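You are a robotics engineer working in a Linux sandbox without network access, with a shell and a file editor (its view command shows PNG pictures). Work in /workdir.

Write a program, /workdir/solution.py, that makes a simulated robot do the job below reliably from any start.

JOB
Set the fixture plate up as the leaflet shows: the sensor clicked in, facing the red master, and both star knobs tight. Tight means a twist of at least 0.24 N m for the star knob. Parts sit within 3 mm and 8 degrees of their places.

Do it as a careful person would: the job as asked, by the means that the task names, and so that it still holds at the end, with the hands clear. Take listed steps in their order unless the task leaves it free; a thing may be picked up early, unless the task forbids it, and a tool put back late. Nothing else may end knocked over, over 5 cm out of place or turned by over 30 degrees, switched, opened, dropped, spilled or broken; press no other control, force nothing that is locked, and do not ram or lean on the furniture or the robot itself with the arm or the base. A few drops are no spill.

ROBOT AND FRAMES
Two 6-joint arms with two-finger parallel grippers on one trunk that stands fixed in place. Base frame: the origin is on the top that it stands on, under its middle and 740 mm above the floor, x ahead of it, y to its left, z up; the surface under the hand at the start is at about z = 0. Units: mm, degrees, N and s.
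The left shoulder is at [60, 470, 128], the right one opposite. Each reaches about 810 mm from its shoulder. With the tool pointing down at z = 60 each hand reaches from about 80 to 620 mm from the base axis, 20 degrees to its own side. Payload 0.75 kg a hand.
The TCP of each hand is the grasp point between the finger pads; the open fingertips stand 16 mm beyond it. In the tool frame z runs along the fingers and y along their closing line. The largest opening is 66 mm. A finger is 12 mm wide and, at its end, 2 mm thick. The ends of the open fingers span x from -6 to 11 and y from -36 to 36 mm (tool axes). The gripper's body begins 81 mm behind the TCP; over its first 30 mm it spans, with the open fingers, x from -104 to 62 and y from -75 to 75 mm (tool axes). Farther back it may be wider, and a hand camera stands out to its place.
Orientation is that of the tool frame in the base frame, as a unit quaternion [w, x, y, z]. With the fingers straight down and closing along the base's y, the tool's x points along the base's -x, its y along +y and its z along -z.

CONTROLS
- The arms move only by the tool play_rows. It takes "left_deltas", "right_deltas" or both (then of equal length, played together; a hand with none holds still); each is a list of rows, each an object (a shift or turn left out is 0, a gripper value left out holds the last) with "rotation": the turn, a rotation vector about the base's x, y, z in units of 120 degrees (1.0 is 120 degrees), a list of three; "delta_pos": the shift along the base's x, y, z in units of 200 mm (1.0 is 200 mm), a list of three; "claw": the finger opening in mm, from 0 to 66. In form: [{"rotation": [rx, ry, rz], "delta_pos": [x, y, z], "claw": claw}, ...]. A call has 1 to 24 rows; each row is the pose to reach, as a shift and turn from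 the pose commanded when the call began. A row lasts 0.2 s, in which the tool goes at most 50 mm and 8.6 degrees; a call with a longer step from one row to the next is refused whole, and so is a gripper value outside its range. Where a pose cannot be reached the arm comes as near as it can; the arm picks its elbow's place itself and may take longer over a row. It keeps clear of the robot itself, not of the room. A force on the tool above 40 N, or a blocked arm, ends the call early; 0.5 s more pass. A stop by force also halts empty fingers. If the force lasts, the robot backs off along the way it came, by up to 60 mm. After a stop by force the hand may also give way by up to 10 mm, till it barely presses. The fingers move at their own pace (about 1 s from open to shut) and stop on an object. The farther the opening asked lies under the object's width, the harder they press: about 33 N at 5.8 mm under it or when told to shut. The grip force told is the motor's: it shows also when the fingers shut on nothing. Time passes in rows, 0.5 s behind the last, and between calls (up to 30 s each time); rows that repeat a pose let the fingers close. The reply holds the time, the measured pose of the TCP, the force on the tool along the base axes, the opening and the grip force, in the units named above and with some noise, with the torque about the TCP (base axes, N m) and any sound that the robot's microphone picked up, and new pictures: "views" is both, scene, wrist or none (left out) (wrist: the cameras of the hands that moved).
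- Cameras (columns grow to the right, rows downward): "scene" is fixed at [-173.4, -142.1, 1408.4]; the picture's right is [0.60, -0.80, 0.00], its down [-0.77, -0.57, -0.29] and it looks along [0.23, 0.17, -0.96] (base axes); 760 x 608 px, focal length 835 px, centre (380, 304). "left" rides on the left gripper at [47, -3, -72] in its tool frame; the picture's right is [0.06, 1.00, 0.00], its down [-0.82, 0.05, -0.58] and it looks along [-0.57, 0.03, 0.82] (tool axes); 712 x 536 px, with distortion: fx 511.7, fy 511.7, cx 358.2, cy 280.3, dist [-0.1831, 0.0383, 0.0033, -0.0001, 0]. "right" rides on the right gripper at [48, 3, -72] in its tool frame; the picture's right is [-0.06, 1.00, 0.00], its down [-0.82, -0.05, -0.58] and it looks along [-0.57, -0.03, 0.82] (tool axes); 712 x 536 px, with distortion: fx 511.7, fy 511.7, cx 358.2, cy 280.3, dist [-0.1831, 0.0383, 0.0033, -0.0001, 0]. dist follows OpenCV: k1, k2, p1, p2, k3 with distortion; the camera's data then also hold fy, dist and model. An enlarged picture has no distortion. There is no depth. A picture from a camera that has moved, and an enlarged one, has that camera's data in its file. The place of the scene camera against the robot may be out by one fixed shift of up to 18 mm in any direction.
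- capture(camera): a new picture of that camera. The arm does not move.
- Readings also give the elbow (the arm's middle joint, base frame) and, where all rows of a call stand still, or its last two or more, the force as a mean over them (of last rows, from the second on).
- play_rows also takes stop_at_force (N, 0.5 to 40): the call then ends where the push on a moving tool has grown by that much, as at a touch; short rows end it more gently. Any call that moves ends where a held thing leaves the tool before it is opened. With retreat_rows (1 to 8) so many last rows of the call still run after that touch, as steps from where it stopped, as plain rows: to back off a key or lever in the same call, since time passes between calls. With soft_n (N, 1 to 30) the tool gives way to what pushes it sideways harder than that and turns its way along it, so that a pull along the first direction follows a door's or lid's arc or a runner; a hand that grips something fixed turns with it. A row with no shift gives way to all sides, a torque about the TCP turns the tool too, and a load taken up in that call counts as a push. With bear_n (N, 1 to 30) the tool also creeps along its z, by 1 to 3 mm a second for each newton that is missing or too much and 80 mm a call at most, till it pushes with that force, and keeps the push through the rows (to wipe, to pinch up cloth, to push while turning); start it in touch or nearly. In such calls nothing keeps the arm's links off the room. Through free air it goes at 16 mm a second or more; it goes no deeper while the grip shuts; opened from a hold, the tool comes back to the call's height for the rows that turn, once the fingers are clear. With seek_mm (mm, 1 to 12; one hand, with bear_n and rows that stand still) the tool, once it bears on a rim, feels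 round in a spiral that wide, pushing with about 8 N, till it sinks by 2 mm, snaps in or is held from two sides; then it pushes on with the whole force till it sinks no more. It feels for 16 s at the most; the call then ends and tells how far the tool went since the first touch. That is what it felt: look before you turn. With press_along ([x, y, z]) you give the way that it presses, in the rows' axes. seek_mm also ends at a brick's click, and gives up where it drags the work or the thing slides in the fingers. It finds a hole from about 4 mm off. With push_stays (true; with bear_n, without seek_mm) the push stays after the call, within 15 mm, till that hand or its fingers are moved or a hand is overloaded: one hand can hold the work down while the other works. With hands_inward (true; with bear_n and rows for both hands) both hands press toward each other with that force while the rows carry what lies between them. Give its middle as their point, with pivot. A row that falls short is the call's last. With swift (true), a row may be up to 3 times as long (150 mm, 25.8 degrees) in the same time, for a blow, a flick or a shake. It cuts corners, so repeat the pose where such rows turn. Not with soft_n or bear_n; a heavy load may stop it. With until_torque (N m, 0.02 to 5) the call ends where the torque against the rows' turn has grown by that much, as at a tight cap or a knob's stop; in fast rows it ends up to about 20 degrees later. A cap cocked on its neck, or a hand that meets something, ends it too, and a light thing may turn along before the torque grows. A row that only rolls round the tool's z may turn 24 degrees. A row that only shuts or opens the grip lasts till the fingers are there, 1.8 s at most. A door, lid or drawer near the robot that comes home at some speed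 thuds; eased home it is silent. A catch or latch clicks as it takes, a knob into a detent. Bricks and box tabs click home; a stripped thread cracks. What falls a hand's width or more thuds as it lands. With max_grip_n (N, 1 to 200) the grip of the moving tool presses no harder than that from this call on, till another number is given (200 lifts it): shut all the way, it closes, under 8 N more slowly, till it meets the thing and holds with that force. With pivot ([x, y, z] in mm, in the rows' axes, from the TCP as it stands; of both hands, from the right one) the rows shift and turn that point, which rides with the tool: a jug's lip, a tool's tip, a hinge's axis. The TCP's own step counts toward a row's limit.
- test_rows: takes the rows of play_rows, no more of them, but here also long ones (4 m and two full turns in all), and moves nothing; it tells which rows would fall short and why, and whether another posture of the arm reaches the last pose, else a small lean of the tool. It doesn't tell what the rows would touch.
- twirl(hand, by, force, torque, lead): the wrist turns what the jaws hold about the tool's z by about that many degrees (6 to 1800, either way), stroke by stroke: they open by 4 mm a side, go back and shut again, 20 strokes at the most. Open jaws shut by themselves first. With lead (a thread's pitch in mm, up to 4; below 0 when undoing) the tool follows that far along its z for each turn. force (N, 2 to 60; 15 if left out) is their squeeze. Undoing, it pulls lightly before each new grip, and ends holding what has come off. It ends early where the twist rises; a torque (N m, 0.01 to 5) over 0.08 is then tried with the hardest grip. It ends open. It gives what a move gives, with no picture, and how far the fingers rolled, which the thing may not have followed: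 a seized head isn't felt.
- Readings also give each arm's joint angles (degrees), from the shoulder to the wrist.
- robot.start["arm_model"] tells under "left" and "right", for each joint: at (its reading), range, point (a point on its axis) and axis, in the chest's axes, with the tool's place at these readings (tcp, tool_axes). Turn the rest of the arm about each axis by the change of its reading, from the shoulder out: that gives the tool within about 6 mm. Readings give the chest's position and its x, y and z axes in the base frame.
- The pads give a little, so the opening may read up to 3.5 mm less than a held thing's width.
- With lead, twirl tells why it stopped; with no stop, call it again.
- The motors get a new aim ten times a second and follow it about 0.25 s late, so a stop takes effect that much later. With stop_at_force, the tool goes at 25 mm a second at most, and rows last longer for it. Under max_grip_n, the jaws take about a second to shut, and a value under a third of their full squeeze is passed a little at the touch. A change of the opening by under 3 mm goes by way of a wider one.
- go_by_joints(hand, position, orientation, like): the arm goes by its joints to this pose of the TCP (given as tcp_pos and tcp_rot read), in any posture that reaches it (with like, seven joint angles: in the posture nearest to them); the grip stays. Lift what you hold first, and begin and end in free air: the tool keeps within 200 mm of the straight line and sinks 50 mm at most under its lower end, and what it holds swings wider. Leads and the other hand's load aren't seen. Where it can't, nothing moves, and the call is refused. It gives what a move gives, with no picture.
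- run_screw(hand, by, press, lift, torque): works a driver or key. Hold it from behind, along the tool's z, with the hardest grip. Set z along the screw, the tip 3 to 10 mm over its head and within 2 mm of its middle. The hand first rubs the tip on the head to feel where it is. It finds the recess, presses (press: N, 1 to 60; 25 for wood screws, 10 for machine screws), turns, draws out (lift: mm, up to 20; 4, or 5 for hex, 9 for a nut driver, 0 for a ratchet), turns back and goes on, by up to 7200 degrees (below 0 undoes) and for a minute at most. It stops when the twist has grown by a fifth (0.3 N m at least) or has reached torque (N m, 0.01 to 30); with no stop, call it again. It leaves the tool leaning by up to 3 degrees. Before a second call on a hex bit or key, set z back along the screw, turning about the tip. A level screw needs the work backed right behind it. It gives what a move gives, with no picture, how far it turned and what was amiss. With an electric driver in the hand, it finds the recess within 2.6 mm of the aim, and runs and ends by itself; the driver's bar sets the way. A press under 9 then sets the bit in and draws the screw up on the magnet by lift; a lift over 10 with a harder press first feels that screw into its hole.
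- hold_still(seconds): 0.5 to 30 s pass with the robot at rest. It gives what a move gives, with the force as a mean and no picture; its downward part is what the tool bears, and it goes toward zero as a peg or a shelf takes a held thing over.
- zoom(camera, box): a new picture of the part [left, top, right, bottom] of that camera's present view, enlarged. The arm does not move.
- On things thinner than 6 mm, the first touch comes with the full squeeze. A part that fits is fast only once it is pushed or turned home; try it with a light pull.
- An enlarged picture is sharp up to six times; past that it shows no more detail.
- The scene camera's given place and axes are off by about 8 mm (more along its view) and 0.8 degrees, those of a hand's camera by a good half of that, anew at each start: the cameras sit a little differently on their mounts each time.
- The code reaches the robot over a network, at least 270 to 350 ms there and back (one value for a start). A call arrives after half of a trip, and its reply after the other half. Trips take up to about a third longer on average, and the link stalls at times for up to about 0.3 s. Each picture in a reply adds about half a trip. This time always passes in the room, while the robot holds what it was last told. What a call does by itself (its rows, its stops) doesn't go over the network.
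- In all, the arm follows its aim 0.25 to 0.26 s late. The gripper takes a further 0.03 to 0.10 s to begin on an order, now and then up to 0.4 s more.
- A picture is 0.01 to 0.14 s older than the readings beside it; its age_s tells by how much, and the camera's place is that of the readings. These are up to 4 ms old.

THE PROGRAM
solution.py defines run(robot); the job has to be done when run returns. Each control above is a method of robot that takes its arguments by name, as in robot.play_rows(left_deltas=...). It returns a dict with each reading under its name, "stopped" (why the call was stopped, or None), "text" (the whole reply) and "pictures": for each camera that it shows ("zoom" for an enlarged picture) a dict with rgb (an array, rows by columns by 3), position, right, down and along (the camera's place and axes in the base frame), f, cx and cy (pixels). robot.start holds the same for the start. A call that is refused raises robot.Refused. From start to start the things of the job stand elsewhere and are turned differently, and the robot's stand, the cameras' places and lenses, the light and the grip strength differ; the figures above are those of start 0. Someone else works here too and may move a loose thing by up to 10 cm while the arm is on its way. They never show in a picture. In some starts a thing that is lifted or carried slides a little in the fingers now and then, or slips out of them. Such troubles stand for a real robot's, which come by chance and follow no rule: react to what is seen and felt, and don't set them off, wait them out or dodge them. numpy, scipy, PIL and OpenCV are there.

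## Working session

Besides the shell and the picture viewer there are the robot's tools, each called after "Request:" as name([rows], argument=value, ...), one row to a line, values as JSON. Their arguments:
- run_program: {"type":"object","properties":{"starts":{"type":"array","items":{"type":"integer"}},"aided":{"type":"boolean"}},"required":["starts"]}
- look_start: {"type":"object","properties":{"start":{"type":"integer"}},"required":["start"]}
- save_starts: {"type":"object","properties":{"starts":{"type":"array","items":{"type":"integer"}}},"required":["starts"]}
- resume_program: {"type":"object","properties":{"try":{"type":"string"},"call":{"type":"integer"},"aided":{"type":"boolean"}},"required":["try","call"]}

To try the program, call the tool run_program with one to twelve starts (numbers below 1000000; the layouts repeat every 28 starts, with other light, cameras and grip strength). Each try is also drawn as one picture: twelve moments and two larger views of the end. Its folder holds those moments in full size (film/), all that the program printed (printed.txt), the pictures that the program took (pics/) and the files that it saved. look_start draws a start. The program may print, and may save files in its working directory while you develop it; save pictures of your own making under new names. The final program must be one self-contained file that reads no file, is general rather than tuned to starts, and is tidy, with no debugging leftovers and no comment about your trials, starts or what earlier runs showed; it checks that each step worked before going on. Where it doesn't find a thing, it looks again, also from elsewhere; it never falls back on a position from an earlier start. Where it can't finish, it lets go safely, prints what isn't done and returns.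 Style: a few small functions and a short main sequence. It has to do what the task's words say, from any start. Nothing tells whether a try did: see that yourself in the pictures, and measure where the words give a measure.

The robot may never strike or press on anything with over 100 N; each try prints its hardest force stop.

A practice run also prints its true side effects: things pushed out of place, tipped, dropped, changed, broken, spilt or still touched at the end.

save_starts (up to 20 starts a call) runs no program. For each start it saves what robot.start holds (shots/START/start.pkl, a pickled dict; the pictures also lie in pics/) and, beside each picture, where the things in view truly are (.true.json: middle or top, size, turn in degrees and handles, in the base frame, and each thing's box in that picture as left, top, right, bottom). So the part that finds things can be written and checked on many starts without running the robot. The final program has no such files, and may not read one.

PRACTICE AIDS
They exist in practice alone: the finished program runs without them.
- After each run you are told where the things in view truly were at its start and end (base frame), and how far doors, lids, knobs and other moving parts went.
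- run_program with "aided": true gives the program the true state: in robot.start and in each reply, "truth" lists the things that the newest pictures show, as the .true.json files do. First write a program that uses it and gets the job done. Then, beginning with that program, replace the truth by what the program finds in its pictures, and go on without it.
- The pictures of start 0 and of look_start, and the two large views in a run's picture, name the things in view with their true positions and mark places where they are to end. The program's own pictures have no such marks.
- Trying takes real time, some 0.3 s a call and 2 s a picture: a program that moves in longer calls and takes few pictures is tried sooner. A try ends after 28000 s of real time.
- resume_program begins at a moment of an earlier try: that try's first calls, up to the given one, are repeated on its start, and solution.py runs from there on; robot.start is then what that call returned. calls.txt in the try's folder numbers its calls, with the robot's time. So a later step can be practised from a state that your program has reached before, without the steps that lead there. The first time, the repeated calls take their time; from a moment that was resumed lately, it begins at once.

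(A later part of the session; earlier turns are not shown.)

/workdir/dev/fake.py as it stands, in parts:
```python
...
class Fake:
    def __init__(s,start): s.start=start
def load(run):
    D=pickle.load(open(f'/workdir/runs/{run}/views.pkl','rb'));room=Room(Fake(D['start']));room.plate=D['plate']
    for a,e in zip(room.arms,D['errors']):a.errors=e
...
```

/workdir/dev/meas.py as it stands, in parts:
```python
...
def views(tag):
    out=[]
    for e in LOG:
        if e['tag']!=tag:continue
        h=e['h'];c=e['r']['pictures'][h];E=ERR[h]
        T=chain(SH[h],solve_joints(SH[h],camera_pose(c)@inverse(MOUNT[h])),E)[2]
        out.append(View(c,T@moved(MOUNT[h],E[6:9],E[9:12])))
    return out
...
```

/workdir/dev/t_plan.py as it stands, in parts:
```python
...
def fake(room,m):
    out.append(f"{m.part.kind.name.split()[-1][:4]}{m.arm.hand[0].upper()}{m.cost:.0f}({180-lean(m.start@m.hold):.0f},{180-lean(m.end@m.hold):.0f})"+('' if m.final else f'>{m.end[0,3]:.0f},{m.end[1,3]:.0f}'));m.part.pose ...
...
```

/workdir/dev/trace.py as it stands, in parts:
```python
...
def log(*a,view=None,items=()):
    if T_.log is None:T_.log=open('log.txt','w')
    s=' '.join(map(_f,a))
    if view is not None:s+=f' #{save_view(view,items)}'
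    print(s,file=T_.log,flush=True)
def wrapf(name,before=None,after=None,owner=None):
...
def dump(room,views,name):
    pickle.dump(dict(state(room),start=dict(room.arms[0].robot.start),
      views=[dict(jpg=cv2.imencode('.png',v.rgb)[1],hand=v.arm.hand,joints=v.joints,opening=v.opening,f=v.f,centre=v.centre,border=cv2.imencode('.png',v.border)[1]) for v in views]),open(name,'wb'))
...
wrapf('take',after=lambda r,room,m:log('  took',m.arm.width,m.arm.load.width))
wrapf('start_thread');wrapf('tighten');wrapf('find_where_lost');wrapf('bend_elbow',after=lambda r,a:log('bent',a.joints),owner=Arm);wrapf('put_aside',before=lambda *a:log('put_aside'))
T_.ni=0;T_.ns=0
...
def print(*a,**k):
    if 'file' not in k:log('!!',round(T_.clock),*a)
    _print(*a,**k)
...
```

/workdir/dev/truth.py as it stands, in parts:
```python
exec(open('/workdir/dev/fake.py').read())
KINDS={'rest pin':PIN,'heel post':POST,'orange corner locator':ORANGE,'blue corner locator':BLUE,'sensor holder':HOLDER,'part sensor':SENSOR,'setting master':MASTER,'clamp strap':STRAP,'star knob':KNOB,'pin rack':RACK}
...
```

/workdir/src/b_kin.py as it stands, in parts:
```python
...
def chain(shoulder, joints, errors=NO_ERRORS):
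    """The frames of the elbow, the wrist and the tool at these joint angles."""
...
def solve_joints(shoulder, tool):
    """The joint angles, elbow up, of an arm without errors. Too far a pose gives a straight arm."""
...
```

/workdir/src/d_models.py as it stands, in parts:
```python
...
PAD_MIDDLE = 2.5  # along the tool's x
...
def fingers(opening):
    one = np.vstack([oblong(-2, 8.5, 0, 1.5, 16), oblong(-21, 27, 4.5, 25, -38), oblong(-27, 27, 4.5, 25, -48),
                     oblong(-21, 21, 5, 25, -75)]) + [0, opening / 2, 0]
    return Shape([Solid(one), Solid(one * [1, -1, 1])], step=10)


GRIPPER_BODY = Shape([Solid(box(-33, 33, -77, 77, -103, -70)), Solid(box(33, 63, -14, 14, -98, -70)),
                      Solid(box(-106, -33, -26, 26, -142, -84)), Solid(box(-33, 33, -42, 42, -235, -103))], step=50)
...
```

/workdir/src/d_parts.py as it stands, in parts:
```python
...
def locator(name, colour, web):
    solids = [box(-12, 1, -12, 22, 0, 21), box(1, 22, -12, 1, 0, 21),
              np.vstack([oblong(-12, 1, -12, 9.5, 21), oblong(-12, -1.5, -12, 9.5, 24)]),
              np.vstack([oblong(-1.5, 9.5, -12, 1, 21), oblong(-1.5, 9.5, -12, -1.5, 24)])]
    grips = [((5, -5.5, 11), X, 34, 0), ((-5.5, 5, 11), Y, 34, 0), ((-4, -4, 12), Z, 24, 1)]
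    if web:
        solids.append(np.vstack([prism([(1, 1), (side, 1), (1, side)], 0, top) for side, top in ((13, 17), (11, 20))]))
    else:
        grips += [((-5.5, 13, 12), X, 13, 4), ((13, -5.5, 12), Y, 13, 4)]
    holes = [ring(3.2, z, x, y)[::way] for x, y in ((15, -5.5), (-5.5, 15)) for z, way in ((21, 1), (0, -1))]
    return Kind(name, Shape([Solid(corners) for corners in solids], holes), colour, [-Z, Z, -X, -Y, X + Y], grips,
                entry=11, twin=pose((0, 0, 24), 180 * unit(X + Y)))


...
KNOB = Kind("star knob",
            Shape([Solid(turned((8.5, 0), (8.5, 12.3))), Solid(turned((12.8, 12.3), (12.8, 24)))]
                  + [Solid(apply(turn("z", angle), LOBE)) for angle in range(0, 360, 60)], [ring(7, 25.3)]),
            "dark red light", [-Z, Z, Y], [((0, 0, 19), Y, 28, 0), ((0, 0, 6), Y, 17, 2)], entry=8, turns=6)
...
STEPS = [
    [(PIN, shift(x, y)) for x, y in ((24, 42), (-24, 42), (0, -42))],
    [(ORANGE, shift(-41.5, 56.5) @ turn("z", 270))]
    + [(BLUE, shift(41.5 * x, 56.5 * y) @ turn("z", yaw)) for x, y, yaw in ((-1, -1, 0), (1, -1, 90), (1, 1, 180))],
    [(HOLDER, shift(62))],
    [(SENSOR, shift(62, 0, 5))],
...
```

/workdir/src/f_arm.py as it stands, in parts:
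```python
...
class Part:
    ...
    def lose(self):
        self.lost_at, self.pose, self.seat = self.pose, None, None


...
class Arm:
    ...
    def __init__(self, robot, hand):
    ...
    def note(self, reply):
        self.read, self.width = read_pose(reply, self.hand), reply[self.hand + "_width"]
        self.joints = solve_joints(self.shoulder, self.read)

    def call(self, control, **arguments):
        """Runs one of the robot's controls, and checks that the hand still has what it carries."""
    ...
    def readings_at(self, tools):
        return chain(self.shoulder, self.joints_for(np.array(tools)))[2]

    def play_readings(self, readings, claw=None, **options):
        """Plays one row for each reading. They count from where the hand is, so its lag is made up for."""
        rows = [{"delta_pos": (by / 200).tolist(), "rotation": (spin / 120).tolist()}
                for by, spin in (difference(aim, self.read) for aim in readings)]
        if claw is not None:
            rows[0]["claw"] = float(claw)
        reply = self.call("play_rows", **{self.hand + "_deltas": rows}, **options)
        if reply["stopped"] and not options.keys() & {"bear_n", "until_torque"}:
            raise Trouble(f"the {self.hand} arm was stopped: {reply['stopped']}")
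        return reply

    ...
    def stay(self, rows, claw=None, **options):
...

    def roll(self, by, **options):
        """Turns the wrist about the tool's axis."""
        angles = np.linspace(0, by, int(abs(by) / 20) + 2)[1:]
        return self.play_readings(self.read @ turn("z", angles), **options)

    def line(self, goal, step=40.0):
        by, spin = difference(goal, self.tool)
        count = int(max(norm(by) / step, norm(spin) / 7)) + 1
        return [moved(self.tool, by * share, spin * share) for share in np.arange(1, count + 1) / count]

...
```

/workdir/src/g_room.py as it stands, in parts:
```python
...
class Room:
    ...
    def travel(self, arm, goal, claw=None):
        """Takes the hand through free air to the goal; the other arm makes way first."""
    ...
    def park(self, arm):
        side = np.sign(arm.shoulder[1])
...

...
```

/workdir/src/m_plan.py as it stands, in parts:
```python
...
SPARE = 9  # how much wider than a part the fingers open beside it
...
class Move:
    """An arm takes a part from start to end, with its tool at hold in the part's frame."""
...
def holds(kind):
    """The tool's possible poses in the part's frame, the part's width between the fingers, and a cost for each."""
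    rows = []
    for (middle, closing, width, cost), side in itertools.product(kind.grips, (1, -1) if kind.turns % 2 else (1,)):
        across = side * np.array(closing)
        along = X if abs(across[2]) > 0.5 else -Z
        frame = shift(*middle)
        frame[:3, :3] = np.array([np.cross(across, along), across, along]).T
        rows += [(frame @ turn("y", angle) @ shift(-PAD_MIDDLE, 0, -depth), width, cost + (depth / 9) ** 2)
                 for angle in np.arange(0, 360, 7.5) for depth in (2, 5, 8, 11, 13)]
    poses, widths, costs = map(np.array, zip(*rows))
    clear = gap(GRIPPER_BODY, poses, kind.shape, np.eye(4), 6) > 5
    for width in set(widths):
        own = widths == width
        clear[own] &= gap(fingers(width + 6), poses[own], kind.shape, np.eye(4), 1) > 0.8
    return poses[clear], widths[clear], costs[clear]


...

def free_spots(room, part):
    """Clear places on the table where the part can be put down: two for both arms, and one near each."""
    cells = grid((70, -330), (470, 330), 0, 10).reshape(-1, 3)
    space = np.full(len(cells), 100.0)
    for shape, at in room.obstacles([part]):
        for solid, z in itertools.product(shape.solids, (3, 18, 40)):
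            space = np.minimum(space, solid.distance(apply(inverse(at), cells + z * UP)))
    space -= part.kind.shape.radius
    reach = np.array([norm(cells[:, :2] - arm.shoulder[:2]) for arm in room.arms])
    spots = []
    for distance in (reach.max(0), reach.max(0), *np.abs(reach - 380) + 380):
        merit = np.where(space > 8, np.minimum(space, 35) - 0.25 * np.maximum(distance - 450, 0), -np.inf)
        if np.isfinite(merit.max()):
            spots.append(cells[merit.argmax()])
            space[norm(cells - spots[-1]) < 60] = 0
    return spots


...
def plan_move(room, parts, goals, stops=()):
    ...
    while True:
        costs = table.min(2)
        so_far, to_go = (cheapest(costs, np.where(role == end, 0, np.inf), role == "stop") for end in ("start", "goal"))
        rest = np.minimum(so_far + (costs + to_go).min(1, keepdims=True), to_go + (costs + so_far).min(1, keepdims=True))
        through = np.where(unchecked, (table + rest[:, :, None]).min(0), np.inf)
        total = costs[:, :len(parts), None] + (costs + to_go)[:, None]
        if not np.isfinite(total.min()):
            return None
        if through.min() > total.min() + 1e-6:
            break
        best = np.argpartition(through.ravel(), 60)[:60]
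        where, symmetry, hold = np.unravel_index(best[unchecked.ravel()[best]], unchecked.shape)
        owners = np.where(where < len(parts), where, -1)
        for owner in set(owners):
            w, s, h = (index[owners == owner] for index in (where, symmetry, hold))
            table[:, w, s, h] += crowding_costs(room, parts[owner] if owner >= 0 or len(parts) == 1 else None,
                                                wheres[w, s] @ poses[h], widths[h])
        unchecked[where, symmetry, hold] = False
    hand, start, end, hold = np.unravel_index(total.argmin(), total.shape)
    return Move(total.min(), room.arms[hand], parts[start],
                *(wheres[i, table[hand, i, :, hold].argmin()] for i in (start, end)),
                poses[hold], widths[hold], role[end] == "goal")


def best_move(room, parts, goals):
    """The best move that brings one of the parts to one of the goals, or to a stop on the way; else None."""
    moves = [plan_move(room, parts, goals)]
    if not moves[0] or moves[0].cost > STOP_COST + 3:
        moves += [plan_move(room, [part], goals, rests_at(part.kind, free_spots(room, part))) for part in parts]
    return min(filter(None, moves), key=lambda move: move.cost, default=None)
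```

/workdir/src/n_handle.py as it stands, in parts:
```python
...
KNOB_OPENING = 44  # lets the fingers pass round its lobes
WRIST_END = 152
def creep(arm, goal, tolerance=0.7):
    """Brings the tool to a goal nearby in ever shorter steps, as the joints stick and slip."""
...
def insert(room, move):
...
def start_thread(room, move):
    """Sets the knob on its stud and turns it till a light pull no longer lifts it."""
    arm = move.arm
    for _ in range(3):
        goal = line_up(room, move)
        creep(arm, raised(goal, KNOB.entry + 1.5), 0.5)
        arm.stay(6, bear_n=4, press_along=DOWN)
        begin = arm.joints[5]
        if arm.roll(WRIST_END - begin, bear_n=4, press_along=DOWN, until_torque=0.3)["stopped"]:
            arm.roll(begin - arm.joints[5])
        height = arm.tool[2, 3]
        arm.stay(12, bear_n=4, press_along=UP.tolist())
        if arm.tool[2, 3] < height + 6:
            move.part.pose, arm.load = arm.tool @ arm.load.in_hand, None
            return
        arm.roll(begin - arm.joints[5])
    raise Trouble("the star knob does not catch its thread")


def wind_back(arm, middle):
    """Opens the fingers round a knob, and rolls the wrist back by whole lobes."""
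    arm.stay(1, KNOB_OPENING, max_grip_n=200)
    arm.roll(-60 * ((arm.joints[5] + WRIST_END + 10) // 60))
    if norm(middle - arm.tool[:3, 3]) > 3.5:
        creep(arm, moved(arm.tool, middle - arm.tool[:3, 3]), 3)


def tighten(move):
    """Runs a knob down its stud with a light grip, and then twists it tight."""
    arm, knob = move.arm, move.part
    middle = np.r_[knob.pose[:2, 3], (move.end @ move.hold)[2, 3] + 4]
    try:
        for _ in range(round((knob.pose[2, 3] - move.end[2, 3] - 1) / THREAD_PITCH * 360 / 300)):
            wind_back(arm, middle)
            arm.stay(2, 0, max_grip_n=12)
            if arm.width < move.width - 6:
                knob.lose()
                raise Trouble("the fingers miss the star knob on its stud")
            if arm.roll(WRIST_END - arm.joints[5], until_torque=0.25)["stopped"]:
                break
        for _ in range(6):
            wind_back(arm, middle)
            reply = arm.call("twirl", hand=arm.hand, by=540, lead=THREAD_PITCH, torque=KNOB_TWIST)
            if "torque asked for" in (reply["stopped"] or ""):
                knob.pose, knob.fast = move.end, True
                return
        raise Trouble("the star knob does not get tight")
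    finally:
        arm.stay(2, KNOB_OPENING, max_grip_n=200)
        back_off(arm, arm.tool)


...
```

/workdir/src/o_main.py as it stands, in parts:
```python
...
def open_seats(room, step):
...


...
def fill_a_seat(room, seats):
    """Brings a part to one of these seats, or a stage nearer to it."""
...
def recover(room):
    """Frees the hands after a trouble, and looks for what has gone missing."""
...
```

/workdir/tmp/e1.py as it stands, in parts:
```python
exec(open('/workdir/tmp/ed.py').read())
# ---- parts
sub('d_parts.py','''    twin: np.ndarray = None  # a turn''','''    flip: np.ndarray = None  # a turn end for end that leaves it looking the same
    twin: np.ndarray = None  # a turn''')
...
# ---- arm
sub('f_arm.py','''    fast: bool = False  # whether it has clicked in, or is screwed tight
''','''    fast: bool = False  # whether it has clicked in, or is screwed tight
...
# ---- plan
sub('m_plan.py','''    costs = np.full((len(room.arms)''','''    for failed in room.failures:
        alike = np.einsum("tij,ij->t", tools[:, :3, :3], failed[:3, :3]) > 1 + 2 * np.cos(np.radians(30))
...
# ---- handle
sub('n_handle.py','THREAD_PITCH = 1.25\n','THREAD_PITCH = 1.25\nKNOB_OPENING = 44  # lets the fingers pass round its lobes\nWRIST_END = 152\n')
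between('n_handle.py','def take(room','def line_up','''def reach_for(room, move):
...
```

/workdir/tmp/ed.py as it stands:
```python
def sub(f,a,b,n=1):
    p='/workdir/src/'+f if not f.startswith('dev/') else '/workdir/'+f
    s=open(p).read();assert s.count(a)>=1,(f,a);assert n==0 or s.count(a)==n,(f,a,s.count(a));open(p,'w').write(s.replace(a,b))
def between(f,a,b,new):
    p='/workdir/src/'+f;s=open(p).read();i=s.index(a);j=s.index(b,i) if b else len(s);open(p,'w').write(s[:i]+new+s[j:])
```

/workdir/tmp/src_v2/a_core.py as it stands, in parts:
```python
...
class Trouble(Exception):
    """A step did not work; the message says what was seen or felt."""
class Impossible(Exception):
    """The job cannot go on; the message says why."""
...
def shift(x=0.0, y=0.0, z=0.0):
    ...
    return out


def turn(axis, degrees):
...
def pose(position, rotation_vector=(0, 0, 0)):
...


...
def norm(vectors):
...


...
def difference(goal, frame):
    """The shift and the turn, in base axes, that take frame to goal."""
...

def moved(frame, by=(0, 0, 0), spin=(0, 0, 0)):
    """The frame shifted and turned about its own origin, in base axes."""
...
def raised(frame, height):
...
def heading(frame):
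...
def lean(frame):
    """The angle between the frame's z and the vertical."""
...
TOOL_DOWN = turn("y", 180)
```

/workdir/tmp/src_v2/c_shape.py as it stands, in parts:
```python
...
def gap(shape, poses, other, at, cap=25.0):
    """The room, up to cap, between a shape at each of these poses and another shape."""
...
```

```bash
cd /workdir; export OMP_NUM_THREADS=1 OPENBLAS_NUM_THREADS=1; cat > tmp/e2.py <<'E'
exec(open('/workdir/tmp/ed.py').read())
sub('d_parts.py','''    else:
        grips += [((-5.5, 13, 12), X, 13, 4), ((13, -5.5, 12), Y, 13, 4)]
''','''    along_leg = 20 if web else 13
    grips += [((-5.5, along_leg, 12), X, 13, along_leg / 3), ((along_leg, -5.5, 12), Y, 13, along_leg / 3)]
''')
sub('f_arm.py','''    def play_readings(self, readings, claw=None, **options):
        """Plays one row for each reading. They count from where the hand is, so its lag is made up for."""
        rows = [{"delta_pos": (by / 200).tolist(), "rotation": (spin / 120).tolist()}
                for by, spin in (difference(aim, self.read) for aim in readings)]
        if claw is not None:
            rows[0]["claw"] = float(claw)
        reply = self.call("play_rows", **{self.hand + "_deltas": rows}, **options)
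''','''    def rows(self, readings, claw):
        """One row for each reading. They count from where the hand is, so its lag is made up for."""
        rows = [{"delta_pos": (by / 200).tolist(), "rotation": (spin / 120).tolist()}
                for by, spin in (difference(aim, self.read) for aim in readings)]
        if claw is not None:
            rows[0]["claw"] = float(claw)
        return {self.hand + "_deltas": rows}

    def may_go_to(self, tool, opening):
        """Whether the robot, which keeps clear of its own body, lets the hand have this pose."""
        return "no clear posture" not in self.robot.test_rows(**self.rows(self.readings_at([tool]), opening))["text"]

    def play_readings(self, readings, claw=None, **options):
        reply = self.call("play_rows", **self.rows(readings, claw), **options)
''')
between('f_arm.py','    def roll(self','    def line(self','''    def roll(self, by, axis, **options):
        """Turns the wrist about an axis, as read. The same axis there and back keeps the tool from wandering."""
        angles = np.linspace(0, by, int(abs(by) / 20) + 2)[1:]
        return self.play_readings([moved(self.read, spin=angle * axis) for angle in angles], **options)

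''')
sub('m_plan.py','''def free_spots(''','''def is_barred(room, arm, tool, width):
    """Whether a pose of the hand is too near to the robot's own body."""
    near = min(gap(shape, tool[None], *other, 60)[0] for shape in (GRIPPER_BODY, fingers(width))
               for other in room.robot_parts) < 60
    return near and not arm.may_go_to(tool @ shift(z=2), width + SPARE)


def free_spots(''')
between('m_plan.py','        if through.min() > total','        best = np.argpart','''        if through.min() > total.min() + 1e-6:
            hand, start, end, hold = np.unravel_index(total.argmin(), total.shape)
            ends = [(i, table[hand, i, :, hold].argmin()) for i in (start, end)]
            barred = [at for at in ends if is_barred(room, room.arms[hand], wheres[at] @ poses[hold], widths[hold])]
            if not barred:
                return Move(total.min(), room.arms[hand], parts[start], wheres[ends[0]], wheres[ends[1]], poses[hold],
                            widths[hold], role[end] == "goal")
            table[(hand, *barred[0], hold)] = np.inf
            continue
''')
between('m_plan.py','    hand, start, end, hold = np.unravel_index(total.argmin(), total.shape)\n    return Move','def best_move','\n\n')
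sub('m_plan.py','@ shift(-PAD_MIDDLE, 0, -depth)','@ shift(-pad, 0, -depth)')
sub('m_plan.py','''    rows = []
    for (middle''','''    rows, pad = [], 0 if kind is KNOB else PAD_MIDDLE
    for (middle''')
sub('n_handle.py','''        begin = arm.joints[5]
        if arm.roll(WRIST_END - begin, bear_n''','''        begin, axis = arm.joints[5], arm.read[:3, 2]
        if arm.roll(WRIST_END - begin, axis, bear_n''')
sub('n_handle.py','arm.roll(begin - arm.joints[5])','arm.roll(begin - arm.joints[5], axis)',2)
between('n_handle.py','def wind_back','        for _ in range(6):\n            wind_back','''def wind_back(arm, middle, axis):
    """Opens the fingers round a knob, and rolls the wrist back by whole lobes."""
    arm.stay(1, KNOB_OPENING, max_grip_n=200)
    arm.roll(-60 * ((arm.joints[5] + WRIST_END + 10) // 60), axis)
    upright = shift(*middle) @ turn("z", heading(arm.tool @ TOOL_DOWN)) @ TOOL_DOWN
    if np.greater(norm(np.array(difference(upright, arm.tool))), (3.5, 2.5)).any():
        creep(arm, upright, 3)


def tighten(move):
    """Runs a knob down its stud with a light grip, and then twists it tight."""
    arm, knob, tool = move.arm, move.part, move.end @ move.hold
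    middle, axis = np.r_[knob.pose[:2, 3], tool[2, 3] + 4], arm.readings_at([tool])[0, :3, 2]
    try:
        for _ in range(min(5, int(knob.pose[2, 3] - move.end[2, 3] - 0.7))):
            wind_back(arm, middle, axis)
            arm.stay(2, 0, max_grip_n=12)
            if arm.width < move.width - 6:
                knob.lose()
                raise Trouble("the fingers miss the star knob on its stud")
            knob.pose = raised(knob.pose, -1)
            if arm.roll(WRIST_END - arm.joints[5], axis, until_torque=0.2)["stopped"]:
                break
''')
sub('n_handle.py','            wind_back(arm, middle)\n','            wind_back(arm, middle, axis)\n')
sub('dev/trace.py',"wrapf('start_thread');","wrapf('may_go_to',after=lambda r,a,T,o:log('  may',r,round(180-lean(T)),round(heading(T)),T[:3,3],o),owner=Arm);wrapf('start_thread');")
sub('dev/fake.py',"    def __init__(s,start): s.start=start\n","    def __init__(s,start): s.start=start\n    def test_rows(s,**k): return dict(text='')\n")
E
python3 tmp/e2.py; cat > dev/x_hyst.py <<'E'

def hysteresis(room):
    out=[]
    for arm in room.arms:
        room.park(arm)
    for arm in room.arms:
        sg=np.sign(arm.shoulder[1])
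        for xy in((300,10*sg),(250,290*sg)):
            P=shift(*xy,170)@turn('z',-30*sg)@TOOL_DOWN;room.travel(arm,P);q0=solve_joints(arm.shoulder,P);C=chain(arm.shoulder,q0)[2]
            arm.call('go_by_joints',hand=arm.hand,position=C[:3,3].tolist(),orientation=np.roll(Rotation.from_matrix(C[:3,:3]).as_quat(),1).tolist(),like=np.insert(q0,2,0).tolist())
            rec=[]
            for d in [-1.5,-3,-2,-1,0,.5,.75,.85,.9,.95,1.0,1.05,*np.arange(.85,-2.6,-.2),-2.65,-2.7,-2.75,*np.arange(-2.55,1,.2)]:
                q=q0+d*np.array([1,1,-1,1,1,1]);N=chain(arm.shoulder,q)[2];by,spin=difference(N,C);C=N
                r=arm.robot.play_rows(**{arm.hand+'_deltas':[{"delta_pos":(by/200).tolist(),"rotation":(spin/120).tolist()}]});arm.note(r)
                rec.append(np.r_[d,q,arm.joints])
            out.append((arm.hand,xy,np.array(rec)))
    pickle.dump(out,open('hyst.pkl','wb'))
_gb=get_bearings
def get_bearings(room):
    room.special=norm(np.array(room.arms[0].robot.start['left_tcp_pos'])-LEFT30)<.5
    if not room.special:
        hysteresis(room);raise Impossible('end of test')
    _gb(room)
def set_up(room):
    for step,count in((STEPS[1][:1],5),(STEPS[7][1:],3)):
        for i in range(count):
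            if not open_seats(room,step):break
            try:fill_a_seat(room,open_seats(room,step))
            except Trouble as t:
                print(t);room.failures.append(room.working.tool);recover(room)
            except Impossible as t:print(t);break
E
python3 - <<'E'
import pickle
D=pickle.load(open('/workdir/runs/020_start30/views.pkl','rb'));open('/workdir/dev/x_hyst.py','a').write(f"LEFT30=np.array({list(D['start']['left_tcp_pos'])})\n");print(D['start']['left_tcp_pos'])
E
dev/build.sh dev/trace.py dev/x_hyst.py; python3 dev/t_plan.py 5
```

```text
[332.0, 253.9, 246.8]
014_start30 [297.   3.] 18 pinR2(0,0) pinL3(0,0) pinL3(0,0) locaL10(22,22) locaR1(0,0) locaL1(0,0) locaL3(15,15) holdL2(0,0) sensR3(8,8) postL0(0,0) postL2(22,22) mastR0(8,8) straR1(0,0) straR3(15,15) knobR0(0,0) knobL0(0,0)
```

Request:
run_program(starts=[30,0,3,7,9,13])

```text
start 30: the program ran to its end; ended at 755 s after 309 calls; force stops 0; side effects: none; picture: runs/021_start30/film.png
truly, at the start (base frame, mm): rest pin middle [214.0, 24.0, 12.0], turned 87.0 degrees; rest pin middle [276.0, 403.0, 12.0], turned 21.0 degrees; rest pin middle [314.0, 355.0, 12.0], turned 103.0 degrees; heel post middle [342.0, 425.0, 27.0], turned 159.0 degrees; heel post middle [395.0, 217.0, 27.0], turned 71.0 degrees; orange corner locator middle [109.0, 360.0, 12.0], turned 180.0 degrees; blue corner locator middle [79.0, 211.0, 12.0], turned 129.0 degrees; blue corner locator middle [110.0, 28.0, 12.0], turned -149.0 degrees; blue corner locator middle [404.0, 360.0, 12.0], turned 54.0 degrees; sensor holder middle [441.0, 256.0, 14.0], turned 179.0 degrees; setting master middle [68.0, -308.0, 26.0], turned 0.0 degrees; clamp strap middle [164.0, -207.0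, 6.0], turned -142.0 degrees; clamp strap middle [446.0, -348.0, 6.0], turned -90.0 degrees; part sensor middle [427.0, -44.0, 21.0], turned -132.0 degrees; star knob middle [361.0, -179.0, 13.0], turned -130.0 degrees; star knob middle [413.0, 65.0, 13.0], turned 169.0 degrees
truly, at the end (base frame, mm): rest pin middle [214.0, 24.0, 12.0], turned 87.0 degrees; rest pin middle [276.0, 403.0, 12.0], turned 21.0 degrees; rest pin middle [314.0, 355.0, 12.0], turned 103.0 degrees; heel post middle [342.0, 425.0, 27.0], turned 159.0 degrees; heel post middle [395.0, 217.0, 27.0], turned 71.0 degrees; orange corner locator middle [264.0, 52.0, 44.0], turned -90.0 degrees; blue corner locator middle [79.0, 211.0, 12.0], turned 129.0 degrees; blue corner locator middle [110.0, 28.0, 12.0], turned -149.0 degrees; blue corner locator middle [404.0, 360.0, 12.0], turned 54.0 degrees; sensor holder middle [441.0, 256.0, 14.0], turned 179.0 degrees; setting master middle [68.0, -308.0, 26.0], turned 0.0 degrees; clamp strap middle [164.0, -207.0, 6.0], turned -142.0 degrees; clamp strap middle [446.0, -348.0, 6.0], turned -90.0 degrees; part sensor middle [427.0, -44.0, 21.0], turned -132.0 degrees; star knob middle [300.0, -72.0, 88.0], turned 83.0 degrees; star knob middle [413.0, 65.0, 13.0], turned 169.0 degrees
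the orange corner locator does not sit in the fingers as it was taken
the orange corner locator is not seen in its seat
the orange corner locator is not seen where it was
Not done: rest pin, rest pin, rest pin, blue corner locator, blue corner locator, blue corner locator, sensor holder, sensor, heel post, heel post, master, clamp strap, clamp strap, star knob.

start 0: the program ran to its end; ended at 241 s after 217 calls; force stops 0; side effects: none; picture: runs/021_start0/film.png
truly, at the start (base frame, mm): rest pin middle [171.0, 34.0, 12.0], turned 150.0 degrees; rest pin middle [300.0, 328.0, 12.0], turned -37.0 degrees; rest pin middle [421.0, 122.0, 12.0], turned 123.0 degrees; heel post middle [144.0, 332.0, 27.0], turned -8.0 degrees; heel post middle [217.0, 62.0, 27.0], turned 45.0 degrees; orange corner locator middle [365.0, 232.0, 12.0], turned -130.0 degrees; blue corner locator middle [437.0, -42.0, 12.0], turned -150.0 degrees; blue corner locator middle [403.0, 315.0, 12.0], turned 99.0 degrees; blue corner locator middle [470.0, 85.0, 12.0], turned -4.0 degrees; sensor holder middle [219.0, 493.0, 14.0], turned 94.0 degrees; setting master middle [224.0, -361.0, 26.0], turned 18.0 degrees; clamp strap middle [197.0, -159.0, 6.0], turned -86.0 degrees; clamp strap middle [92.0, -111.0, 6.0], turned -46.0 degrees; part sensor middle [252.0, 429.0, 21.0], turned -165.0 degrees; star knob middle [267.0, -183.0, 13.0], turned 6.0 degrees; star knob middle [480.0, -255.0, 13.0], turned 180.0 degrees
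truly, at the end (base frame, mm): rest pin middle [171.0, 34.0, 12.0], turned 150.0 degrees; rest pin middle [300.0, 328.0, 12.0], turned -37.0 degrees; rest pin middle [421.0, 122.0, 12.0], turned 123.0 degrees; heel post middle [144.0, 332.0, 27.0], turned -8.0 degrees; heel post middle [217.0, 62.0, 27.0], turned 45.0 degrees; orange corner locator middle [365.0, 232.0, 12.0], turned -130.0 degrees; blue corner locator middle [437.0, -42.0, 12.0], turned -150.0 degrees; blue corner locator middle [403.0, 315.0, 12.0], turned 99.0 degrees; blue corner locator middle [470.0, 85.0, 12.0], turned -4.0 degrees; sensor holder middle [219.0, 493.0, 14.0], turned 94.0 degrees; setting master middle [224.0, -361.0, 26.0], turned 18.0 degrees; clamp strap middle [197.0, -159.0, 6.0], turned -86.0 degrees; clamp strap middle [92.0, -111.0, 6.0], turned -46.0 degrees; part sensor middle [252.0, 429.0, 21.0], turned -165.0 degrees; star knob middle [267.0, -183.0, 13.0], turned 6.0 degrees; star knob middle [480.0, -255.0, 13.0], turned 180.0 degrees
Stopped: end of test.
Not done: rest pin, rest pin, rest pin, orange corner locator, blue corner locator, blue corner locator, blue corner locator, sensor holder, sensor, heel post, heel post, master, clamp strap, clamp strap, star knob, star knob.

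start 3: the program ran to its end; ended at 248 s after 217 calls; force stops 0; side effects: none; picture: runs/021_start3/film.png
truly, at the start (base frame, mm): rest pin middle [409.0, 198.0, 12.0], turned -130.0 degrees; rest pin middle [192.0, 488.0, 12.0], turned -101.0 degrees; rest pin middle [153.0, 55.0, 12.0], turned -104.0 degrees; heel post middle [242.0, 211.0, 12.0], turned 7.0 degrees; heel post middle [205.0, 112.0, 27.0], turned 118.0 degrees; orange corner locator middle [105.0, 78.0, 12.0], turned -142.0 degrees; blue corner locator middle [459.0, 5.0, 12.0], turned 124.0 degrees; blue corner locator middle [342.0, 323.0, 12.0], turned 137.0 degrees; blue corner locator middle [405.0, 483.0, 12.0], turned 119.0 degrees; sensor holder middle [76.0, 325.0, 14.0], turned -33.0 degrees; setting master middle [523.0, -201.0, 26.0], turned 144.0 degrees; clamp strap middle [268.0, -131.0, 6.0], turned 6.0 degrees; part sensor middle [294.0, 210.0, 21.0], turned -95.0 degrees; star knob middle [394.0, -151.0, 13.0], turned 51.0 degrees; star knob middle [26.0, -238.0, 13.0], turned -101.0 degrees; pin rack middle [241.0, 339.0, 9.0], turned -87.0 degrees
truly, at the end (base frame, mm): rest pin middle [409.0, 198.0, 12.0], turned -130.0 degrees; rest pin middle [192.0, 488.0, 12.0], turned -101.0 degrees; rest pin middle [153.0, 55.0, 12.0], turned -104.0 degrees; heel post middle [242.0, 211.0, 12.0], turned 7.0 degrees; heel post middle [205.0, 112.0, 27.0], turned 118.0 degrees; orange corner locator middle [105.0, 78.0, 12.0], turned -142.0 degrees; blue corner locator middle [459.0, 5.0, 12.0], turned 124.0 degrees; blue corner locator middle [342.0, 323.0, 12.0], turned 137.0 degrees; blue corner locator middle [405.0, 483.0, 12.0], turned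 119.0 degrees; sensor holder middle [76.0, 325.0, 14.0], turned -33.0 degrees; setting master middle [523.0, -201.0, 26.0], turned 144.0 degrees; clamp strap middle [268.0, -131.0, 6.0], turned 6.0 degrees; clamp strap middle [223.0, -319.0, 6.0], turned -96.0 degrees; part sensor middle [294.0, 210.0, 21.0], turned -95.0 degrees; star knob middle [394.0, -151.0, 13.0], turned 51.0 degrees; star knob middle [26.0, -238.0, 13.0], turned -101.0 degrees
Stopped: end of test.
Not done: rest pin, rest pin, rest pin, orange corner locator, blue corner locator, blue corner locator, blue corner locator, sensor holder, sensor, heel post, heel post, master, clamp strap, clamp strap, star knob, star knob.

start 7: the program ran to its end; ended at 677 s after 249 calls; force stops 0; side effects: none; picture: runs/021_start7/film.png
truly, at the start (base frame, mm): rest pin middle [430.0, 320.0, 12.0], turned 154.0 degrees; rest pin middle [268.0, 187.0, 12.0], turned 15.0 degrees; rest pin middle [355.0, 448.0, 12.0], turned 172.0 degrees; heel post middle [216.0, 65.0, 27.0], turned 180.0 degrees; heel post middle [209.0, 144.0, 27.0], turned 160.0 degrees; orange corner locator middle [130.0, 122.0, 12.0], turned -48.0 degrees; blue corner locator middle [129.0, 27.0, 12.0], turned 97.0 degrees; blue corner locator middle [274.0, 433.0, 12.0], turned -61.0 degrees; blue corner locator middle [155.0, 267.0, 12.0], turned -144.0 degrees; sensor holder middle [320.0, 343.0, 14.0], turned -157.0 degrees; setting master middle [478.0, -282.0, 26.0], turned -76.0 degrees; clamp strap middle [114.0, -263.0, 6.0], turned -173.0 degrees; clamp strap middle [432.0, 95.0, 6.0], turned 51.0 degrees; part sensor middle [211.0, -12.0, 21.0], turned 132.0 degrees; star knob middle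 [198.0, -312.0, 13.0], turned -137.0 degrees; star knob middle [298.0, -248.0, 13.0], turned 88.0 degrees
truly, at the end (base frame, mm): rest pin middle [430.0, 320.0, 12.0], turned 154.0 degrees; rest pin middle [268.0, 187.0, 12.0], turned 15.0 degrees; rest pin middle [355.0, 448.0, 12.0], turned 172.0 degrees; heel post middle [216.0, 65.0, 27.0], turned 180.0 degrees; heel post middle [209.0, 144.0, 27.0], turned 160.0 degrees; orange corner locator middle [264.0, 52.0, 44.0], turned -91.0 degrees; blue corner locator middle [129.0, 27.0, 12.0], turned 97.0 degrees; blue corner locator middle [274.0, 433.0, 12.0], turned -61.0 degrees; blue corner locator middle [155.0, 267.0, 12.0], turned -144.0 degrees; sensor holder middle [320.0, 343.0, 14.0], turned -157.0 degrees; setting master middle [478.0, -282.0, 26.0], turned -76.0 degrees; clamp strap middle [114.0, -263.0, 6.0], turned -173.0 degrees; clamp strap middle [432.0, 95.0, 6.0], turned 51.0 degrees; part sensor middle [211.0, -12.0, 21.0], turned 132.0 degrees; star knob middle [198.0, -312.0, 13.0], turned -137.0 degrees; star knob middle [300.0, -72.0, 88.0], turned 76.0 degrees
Not done: rest pin, rest pin, rest pin, blue corner locator, blue corner locator, blue corner locator, sensor holder, sensor, heel post, heel post, master, clamp strap, clamp strap, star knob.

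start 9: the program ran to its end; ended at 257 s after 217 calls; force stops 0; side effects: none; picture: runs/021_start9/film.png
truly, at the start (base frame, mm): rest pin middle [82.0, 338.0, 12.0], turned 99.0 degrees; rest pin middle [376.0, 234.0, 12.0], turned 93.0 degrees; rest pin middle [118.0, 310.0, 12.0], turned 6.0 degrees; heel post middle [417.0, 326.0, 27.0], turned -80.0 degrees; heel post middle [218.0, 57.0, 27.0], turned 45.0 degrees; orange corner locator middle [55.0, 220.0, 12.0], turned -142.0 degrees; blue corner locator middle [330.0, 215.0, 12.0], turned 179.0 degrees; blue corner locator middle [418.0, 168.0, 12.0], turned -152.0 degrees; blue corner locator middle [300.0, 336.0, 12.0], turned 60.0 degrees; sensor holder middle [438.0, -52.0, 14.0], turned -16.0 degrees; setting master middle [215.0, -379.0, 26.0], turned -130.0 degrees; clamp strap middle [129.0, 18.0, 6.0], turned -129.0 degrees; clamp strap middle [404.0, -249.0, 6.0], turned 58.0 degrees; part sensor middle [124.0, 142.0, 21.0], turned 102.0 degrees; star knob middle [455.0, -110.0, 13.0], turned 59.0 degrees; star knob middle [260.0, -219.0, 13.0], turned 89.0 degrees
truly, at the end (base frame, mm): rest pin middle [82.0, 338.0, 12.0], turned 99.0 degrees; rest pin middle [376.0, 234.0, 12.0], turned 93.0 degrees; rest pin middle [118.0, 310.0, 12.0], turned 6.0 degrees; heel post middle [417.0, 326.0, 27.0], turned -80.0 degrees; heel post middle [218.0, 57.0, 27.0], turned 45.0 degrees; orange corner locator middle [55.0, 220.0, 12.0], turned -142.0 degrees; blue corner locator middle [330.0, 215.0, 12.0], turned 179.0 degrees; blue corner locator middle [418.0, 168.0, 12.0], turned -152.0 degrees; blue corner locator middle [300.0, 336.0, 12.0], turned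 60.0 degrees; sensor holder middle [438.0, -52.0, 14.0], turned -16.0 degrees; setting master middle [215.0, -379.0, 26.0], turned -130.0 degrees; clamp strap middle [129.0, 18.0, 6.0], turned -129.0 degrees; clamp strap middle [404.0, -249.0, 6.0], turned 58.0 degrees; part sensor middle [124.0, 142.0, 21.0], turned 102.0 degrees; star knob middle [455.0, -110.0, 13.0], turned 59.0 degrees; star knob middle [260.0, -219.0, 13.0], turned 89.0 degrees
Stopped: end of test.
Not done: rest pin, rest pin, rest pin, orange corner locator, blue corner locator, blue corner locator, blue corner locator, sensor holder, sensor, heel post, heel post, master, clamp strap, clamp strap, star knob, star knob.

start 13: the program ran to its end; ended at 246 s after 217 calls; force stops 0; side effects: none; picture: runs/021_start13/film.png
truly, at the start (base frame, mm): rest pin middle [377.0, 44.0, 12.0], turned -36.0 degrees; rest pin middle [193.0, 16.0, 12.0], turned 99.0 degrees; rest pin middle [395.0, 201.0, 12.0], turned -17.0 degrees; heel post middle [197.0, -52.0, 9.0], turned -124.0 degrees; heel post middle [64.0, 58.0, 27.0], turned 169.0 degrees; orange corner locator middle [304.0, 232.0, 12.0], turned 78.0 degrees; blue corner locator middle [281.0, 342.0, 12.0], turned -155.0 degrees; blue corner locator middle [105.0, 222.0, 12.0], turned -168.0 degrees; blue corner locator middle [127.0, 362.0, 12.0], turned -132.0 degrees; sensor holder middle [450.0, 208.0, 14.0], turned -154.0 degrees; setting master middle [409.0, -464.0, 26.0], turned 151.0 degrees; clamp strap middle [182.0, -289.0, 6.0], turned -57.0 degrees; clamp strap middle [203.0, -143.0, 6.0], turned 85.0 degrees; part sensor middle [149.0, -67.0, 7.0], turned 108.0 degrees; star knob middle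 [287.0, -251.0, 13.0], turned -44.0 degrees; star knob middle [452.0, -155.0, 13.0], turned 149.0 degrees
truly, at the end (base frame, mm): rest pin middle [377.0, 44.0, 12.0], turned -36.0 degrees; rest pin middle [193.0, 16.0, 12.0], turned 99.0 degrees; rest pin middle [395.0, 201.0, 12.0], turned -17.0 degrees; heel post middle [197.0, -52.0, 9.0], turned -124.0 degrees; heel post middle [64.0, 58.0, 27.0], turned 169.0 degrees; orange corner locator middle [304.0, 232.0, 12.0], turned 78.0 degrees; blue corner locator middle [281.0, 342.0, 12.0], turned -155.0 degrees; blue corner locator middle [105.0, 222.0, 12.0], turned -168.0 degrees; blue corner locator middle [127.0, 362.0, 12.0], turned -132.0 degrees; sensor holder middle [450.0, 208.0, 14.0], turned -154.0 degrees; setting master middle [409.0, -464.0, 26.0], turned 151.0 degrees; clamp strap middle [182.0, -289.0, 6.0], turned -57.0 degrees; clamp strap middle [203.0, -143.0, 6.0], turned 85.0 degrees; part sensor middle [149.0, -67.0, 7.0], turned 108.0 degrees; star knob middle [287.0, -251.0, 13.0], turned -44.0 degrees; star knob middle [452.0, -155.0, 13.0], turned 149.0 degrees
Stopped: end of test.
Not done: rest pin, rest pin, rest pin, orange corner locator, blue corner locator, blue corner locator, blue corner locator, sensor holder, sensor, heel post, heel post, master, clamp strap, clamp strap, star knob, star knob.
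```

```bash
cd /workdir; for d in runs/021_*; do echo $d `tail -1 $d/log.txt` `stat -c %y $d/log.txt`; done; sed 1,2d runs/021_start30/log.txt | grep -v alike | sed 's/; the commanded pose is now the measured one//g; s/stops so far.*//; s/play_rows //; s/stopped in row/row/g' | cut -c1-200 | grep -v "max_grip_n': 200" > tmp/o.txt; grep -c may tmp/o.txt; grep -v 'may False' tmp/o.txt | head -70
```

```text
runs/021_start0 end 241 s sim 13 calls 231 s real 2 cpu 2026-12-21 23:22:21.321910442 +0000
runs/021_start13 end 246 s sim 13 calls 241 s real 2 cpu 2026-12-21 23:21:57.645909626 +0000
runs/021_start3 end 247 s sim 13 calls 237 s real 2 cpu 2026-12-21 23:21:59.781909700 +0000
runs/021_start30 end 755 s sim 297 calls 885 s real 90 cpu 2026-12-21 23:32:47.013932006 +0000
runs/021_start7 end 677 s sim 248 calls 813 s real 82 cpu 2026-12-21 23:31:35.217929532 +0000
runs/021_start9 end 257 s sim 13 calls 244 s real 2 cpu 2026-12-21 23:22:32.249910819 +0000
12
identify 1 268 45 views 30 s pin[211.1 26.4 12.0]0 pin[307.5 358.5 12.0]0 pin[268.2 405.9 12.0]0 locator[102.4 360.9 12.0]0 locator[106.3 29.8 12.0]0 locator[397.0 363.9 12.0]0 locator[75.0 211.9 12.0
  may True 30 -23 [162.6 98.9 19.3] 43
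  may True 30 0 [141.8 100.0 19.3] 43
  may True 15 91 [113.1 342.0 17.1] 22
== 268 orange corner locator left STOP 15.43 [107.4 365.9 0.0] 0 > [143.5 -47.3 0.0] 0 tilt 15 15 w 13
  sight 0.51 192 [0.4 -0.4 -0.6] [0.1 -0.2 -0.4] #1
  sight 0.63 191 [-0.1 0.0 0.1] [0.0 0.2 0.0] #2
  creep [-0.2 0.1 -0.5] [-0.0 0.1 -0.1]
  took 12.20 12.50
  measure_load 0.17 181 [-0.6 -0.8 -6.5] [6.4 -14.8 -0.2] #3
!! 326 the orange corner locator does not sit in the fingers as it was taken
put_aside
  creep [1.2 -0.5 0.3] [0.4 -0.1 0.6]
  355 {'bear_n': 2} [-21.1 122.0 1.9] [0.0 -0.8 157.7] F [2.0 -1.6 1.8] w 12.10 q6 85.93 None 
  may True 1 0 [168.8 99.8 20.6] 43
== 358 orange corner locator left final 1.41 [165.9 94.9 3.5] 1 > [255.1 59.6 32.0] 0 tilt 1 0 w 34
  sight 0.52 219 [6.6 -0.6 -4.4] [-0.7 1.3 -1.8] #4
  sight 0.70 243 [0.8 0.3 0.9] [-0.1 -1.4 -0.0] #5
  creep [-0.8 0.6 -1.3] [0.2 0.1 -0.3]
  took 32.90 32.90
  measure_load 0.68 170 [0.2 0.1 -0.0] [0.5 -0.1 -0.0] #6
  plate_in 0.66 381 [-0.5 -0.4 0.3] [-0.1 0.1 -0.1] #7
  creep [0.4 0.3 1.8] [-0.3 -0.2 0.2]
  396 {'bear_n': 12} [3.4 -6.4 10.5] [-2.1 -1.1 0.4] F [0.1 0.9 12.4] w 32.90 q6 -62.76 None 
  406 {'bear_n': 12, 'seek_mm': 4} [9.7 -9.7 0.2] [-2.1 -0.4 -0.0] F [0.2 0.8 4.4] w 32.90 q6 -61.21 row 4 (left hand): it sank and bears again, or is held from two sides the left tool went since the 
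  plate_in 0.62 537 [-0.2 -0.2 0.4] [-0.1 0.0 -0.0] #8
  check_seated 0.15 235 [-0.7 -0.1 -0.3] [-0.4 -0.0 -0.8] #9
!! 411 the orange corner locator is not seen in its seat
   lost? 0.83 442
   lost? 0.83 444
   lost? 0.84 436
identify 2 439 2 views 0 s locator[269.5 44.8 42.9]1
== 439 orange corner locator left final 4.86 [264.6 49.7 30.8] 1 > [255.1 59.6 32.0] 0 tilt 8 8 w 34
  sight 0.13 169 [-0.5 0.6 -1.1] [0.8 -0.5 1.1] #10
!! 455 the orange corner locator is not seen where it was
   lost? 0.08 390
   lost? 0.07 480
   lost? 0.08 385
identify 3 474 2 views 1 s locator[316.8 -33.2 43.7]1
  may True 0 23 [138.0 -55.0 20.0] 43
== 474 orange corner locator right STOP 10.55 [310.5 -30.3 31.6] 1 > [147.3 -56.5 0.0] 0 tilt 1 0 w 34
  sight 0.74 178 [0.1 -0.3 0.1] [0.5 0.6 -0.0] #11
  sight 0.71 183 [-0.1 -0.3 0.1] [-0.4 0.5 0.1] #12
  creep [0.1 0.5 0.5] [-0.4 0.4 -0.1]
  took 33.10 33.10
  measure_load 0.58 168 [-0.6 -1.0 0.0] [0.6 -0.0 -0.2] #13
  creep [-0.4 -0.3 -0.3] [-0.1 -0.2 -0.1]
  may True 0 112 [154.6 -62.4 17.0] 43
== 520 orange corner locator right final 3.01 [147.0 -56.9 0.0] 0 > [255.1 59.6 32.0] 0 tilt 0 0 w 34
  sight 0.59 211 [0.1 0.3 -0.2] [-0.4 0.2 -0.0] #14
  sight 0.69 217 [0.2 -0.3 -0.2] [0.0 -0.1 0.2] #15
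  creep [-0.1 -0.4 -0.4] [0.1 0.1 -0.2]
  took 32.70 32.70
  measure_load 0.61 186 [0.6 -0.1 0.1] [0.0 0.5 -0.0] #16
  plate_in 0.70 87 [-0.2 -0.3 -0.1] [-0.1 -0.1 0.0] #17
  creep [-0.1 -0.4 0.0] [-0.2 0.1 -0.0]
  572 {'bear_n': 12} [0.3 1.0 9.3] [0.5 -0.1 -0.5] F [-2.4 -3.5 14.6] w 32.70 q6 -112.25 None 
  575 {'bear_n': 12, 'seek_mm': 4} [0.1 0.7 -0.3] [0.3 -0.1 -0.3] F [0.5 0.4 2.6] w 32.70 q6 -112.32 row 4 (right hand): it sank and bears again, or is held from two sides the right tool went since th
  plate_in 0.73 169 [-0.3 -0.3 0.0] [0.1 -0.0 -0.0] #18
  check_seated 0.73 177 [0.2 0.5 -0.2] [-0.4 -0.1 -0.2] #19
== 580 star knob right final 0.05 [360.0 -174.6 0.0] 0 > [297.8 -68.5 76.0] 0 tilt 0 0 w 28
  sight 0.63 115 [0.5 -0.1 0.8] [-0.4 -0.2 -0.5] #20
  sight 0.63 119 [-0.2 -0.3 0.4] [-0.4 -0.0 -0.2] #21
  creep [-0.1 0.1 -0.1] [-0.0 -0.2 -0.0]
  took 26.90 26.90
  measure_load 0.53 67 [0.0 -0.2 -0.5] [0.1 -0.3 0.2] #22
  plate_in 0.65 228 [0.3 0.1 0.3] [-0.1 -0.0 0.0] #23
  creep [0.3 0.3 -1.6] [0.3 -0.1 -0.1]
  623 {'bear_n': 4} [0.3 0.3 7.9] [0.4 -0.1 -0.1] F [1.9 2.1 4.8] w 26.90 q6 -149.02 None 
  627 {'bear_n': 4, 'until_torque': 0.3} [0.0 0.3 6.6] [1.1 0.1 59.5] F [2.9 4.3 8.4] w 26.90 q6 151.04 None 
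```

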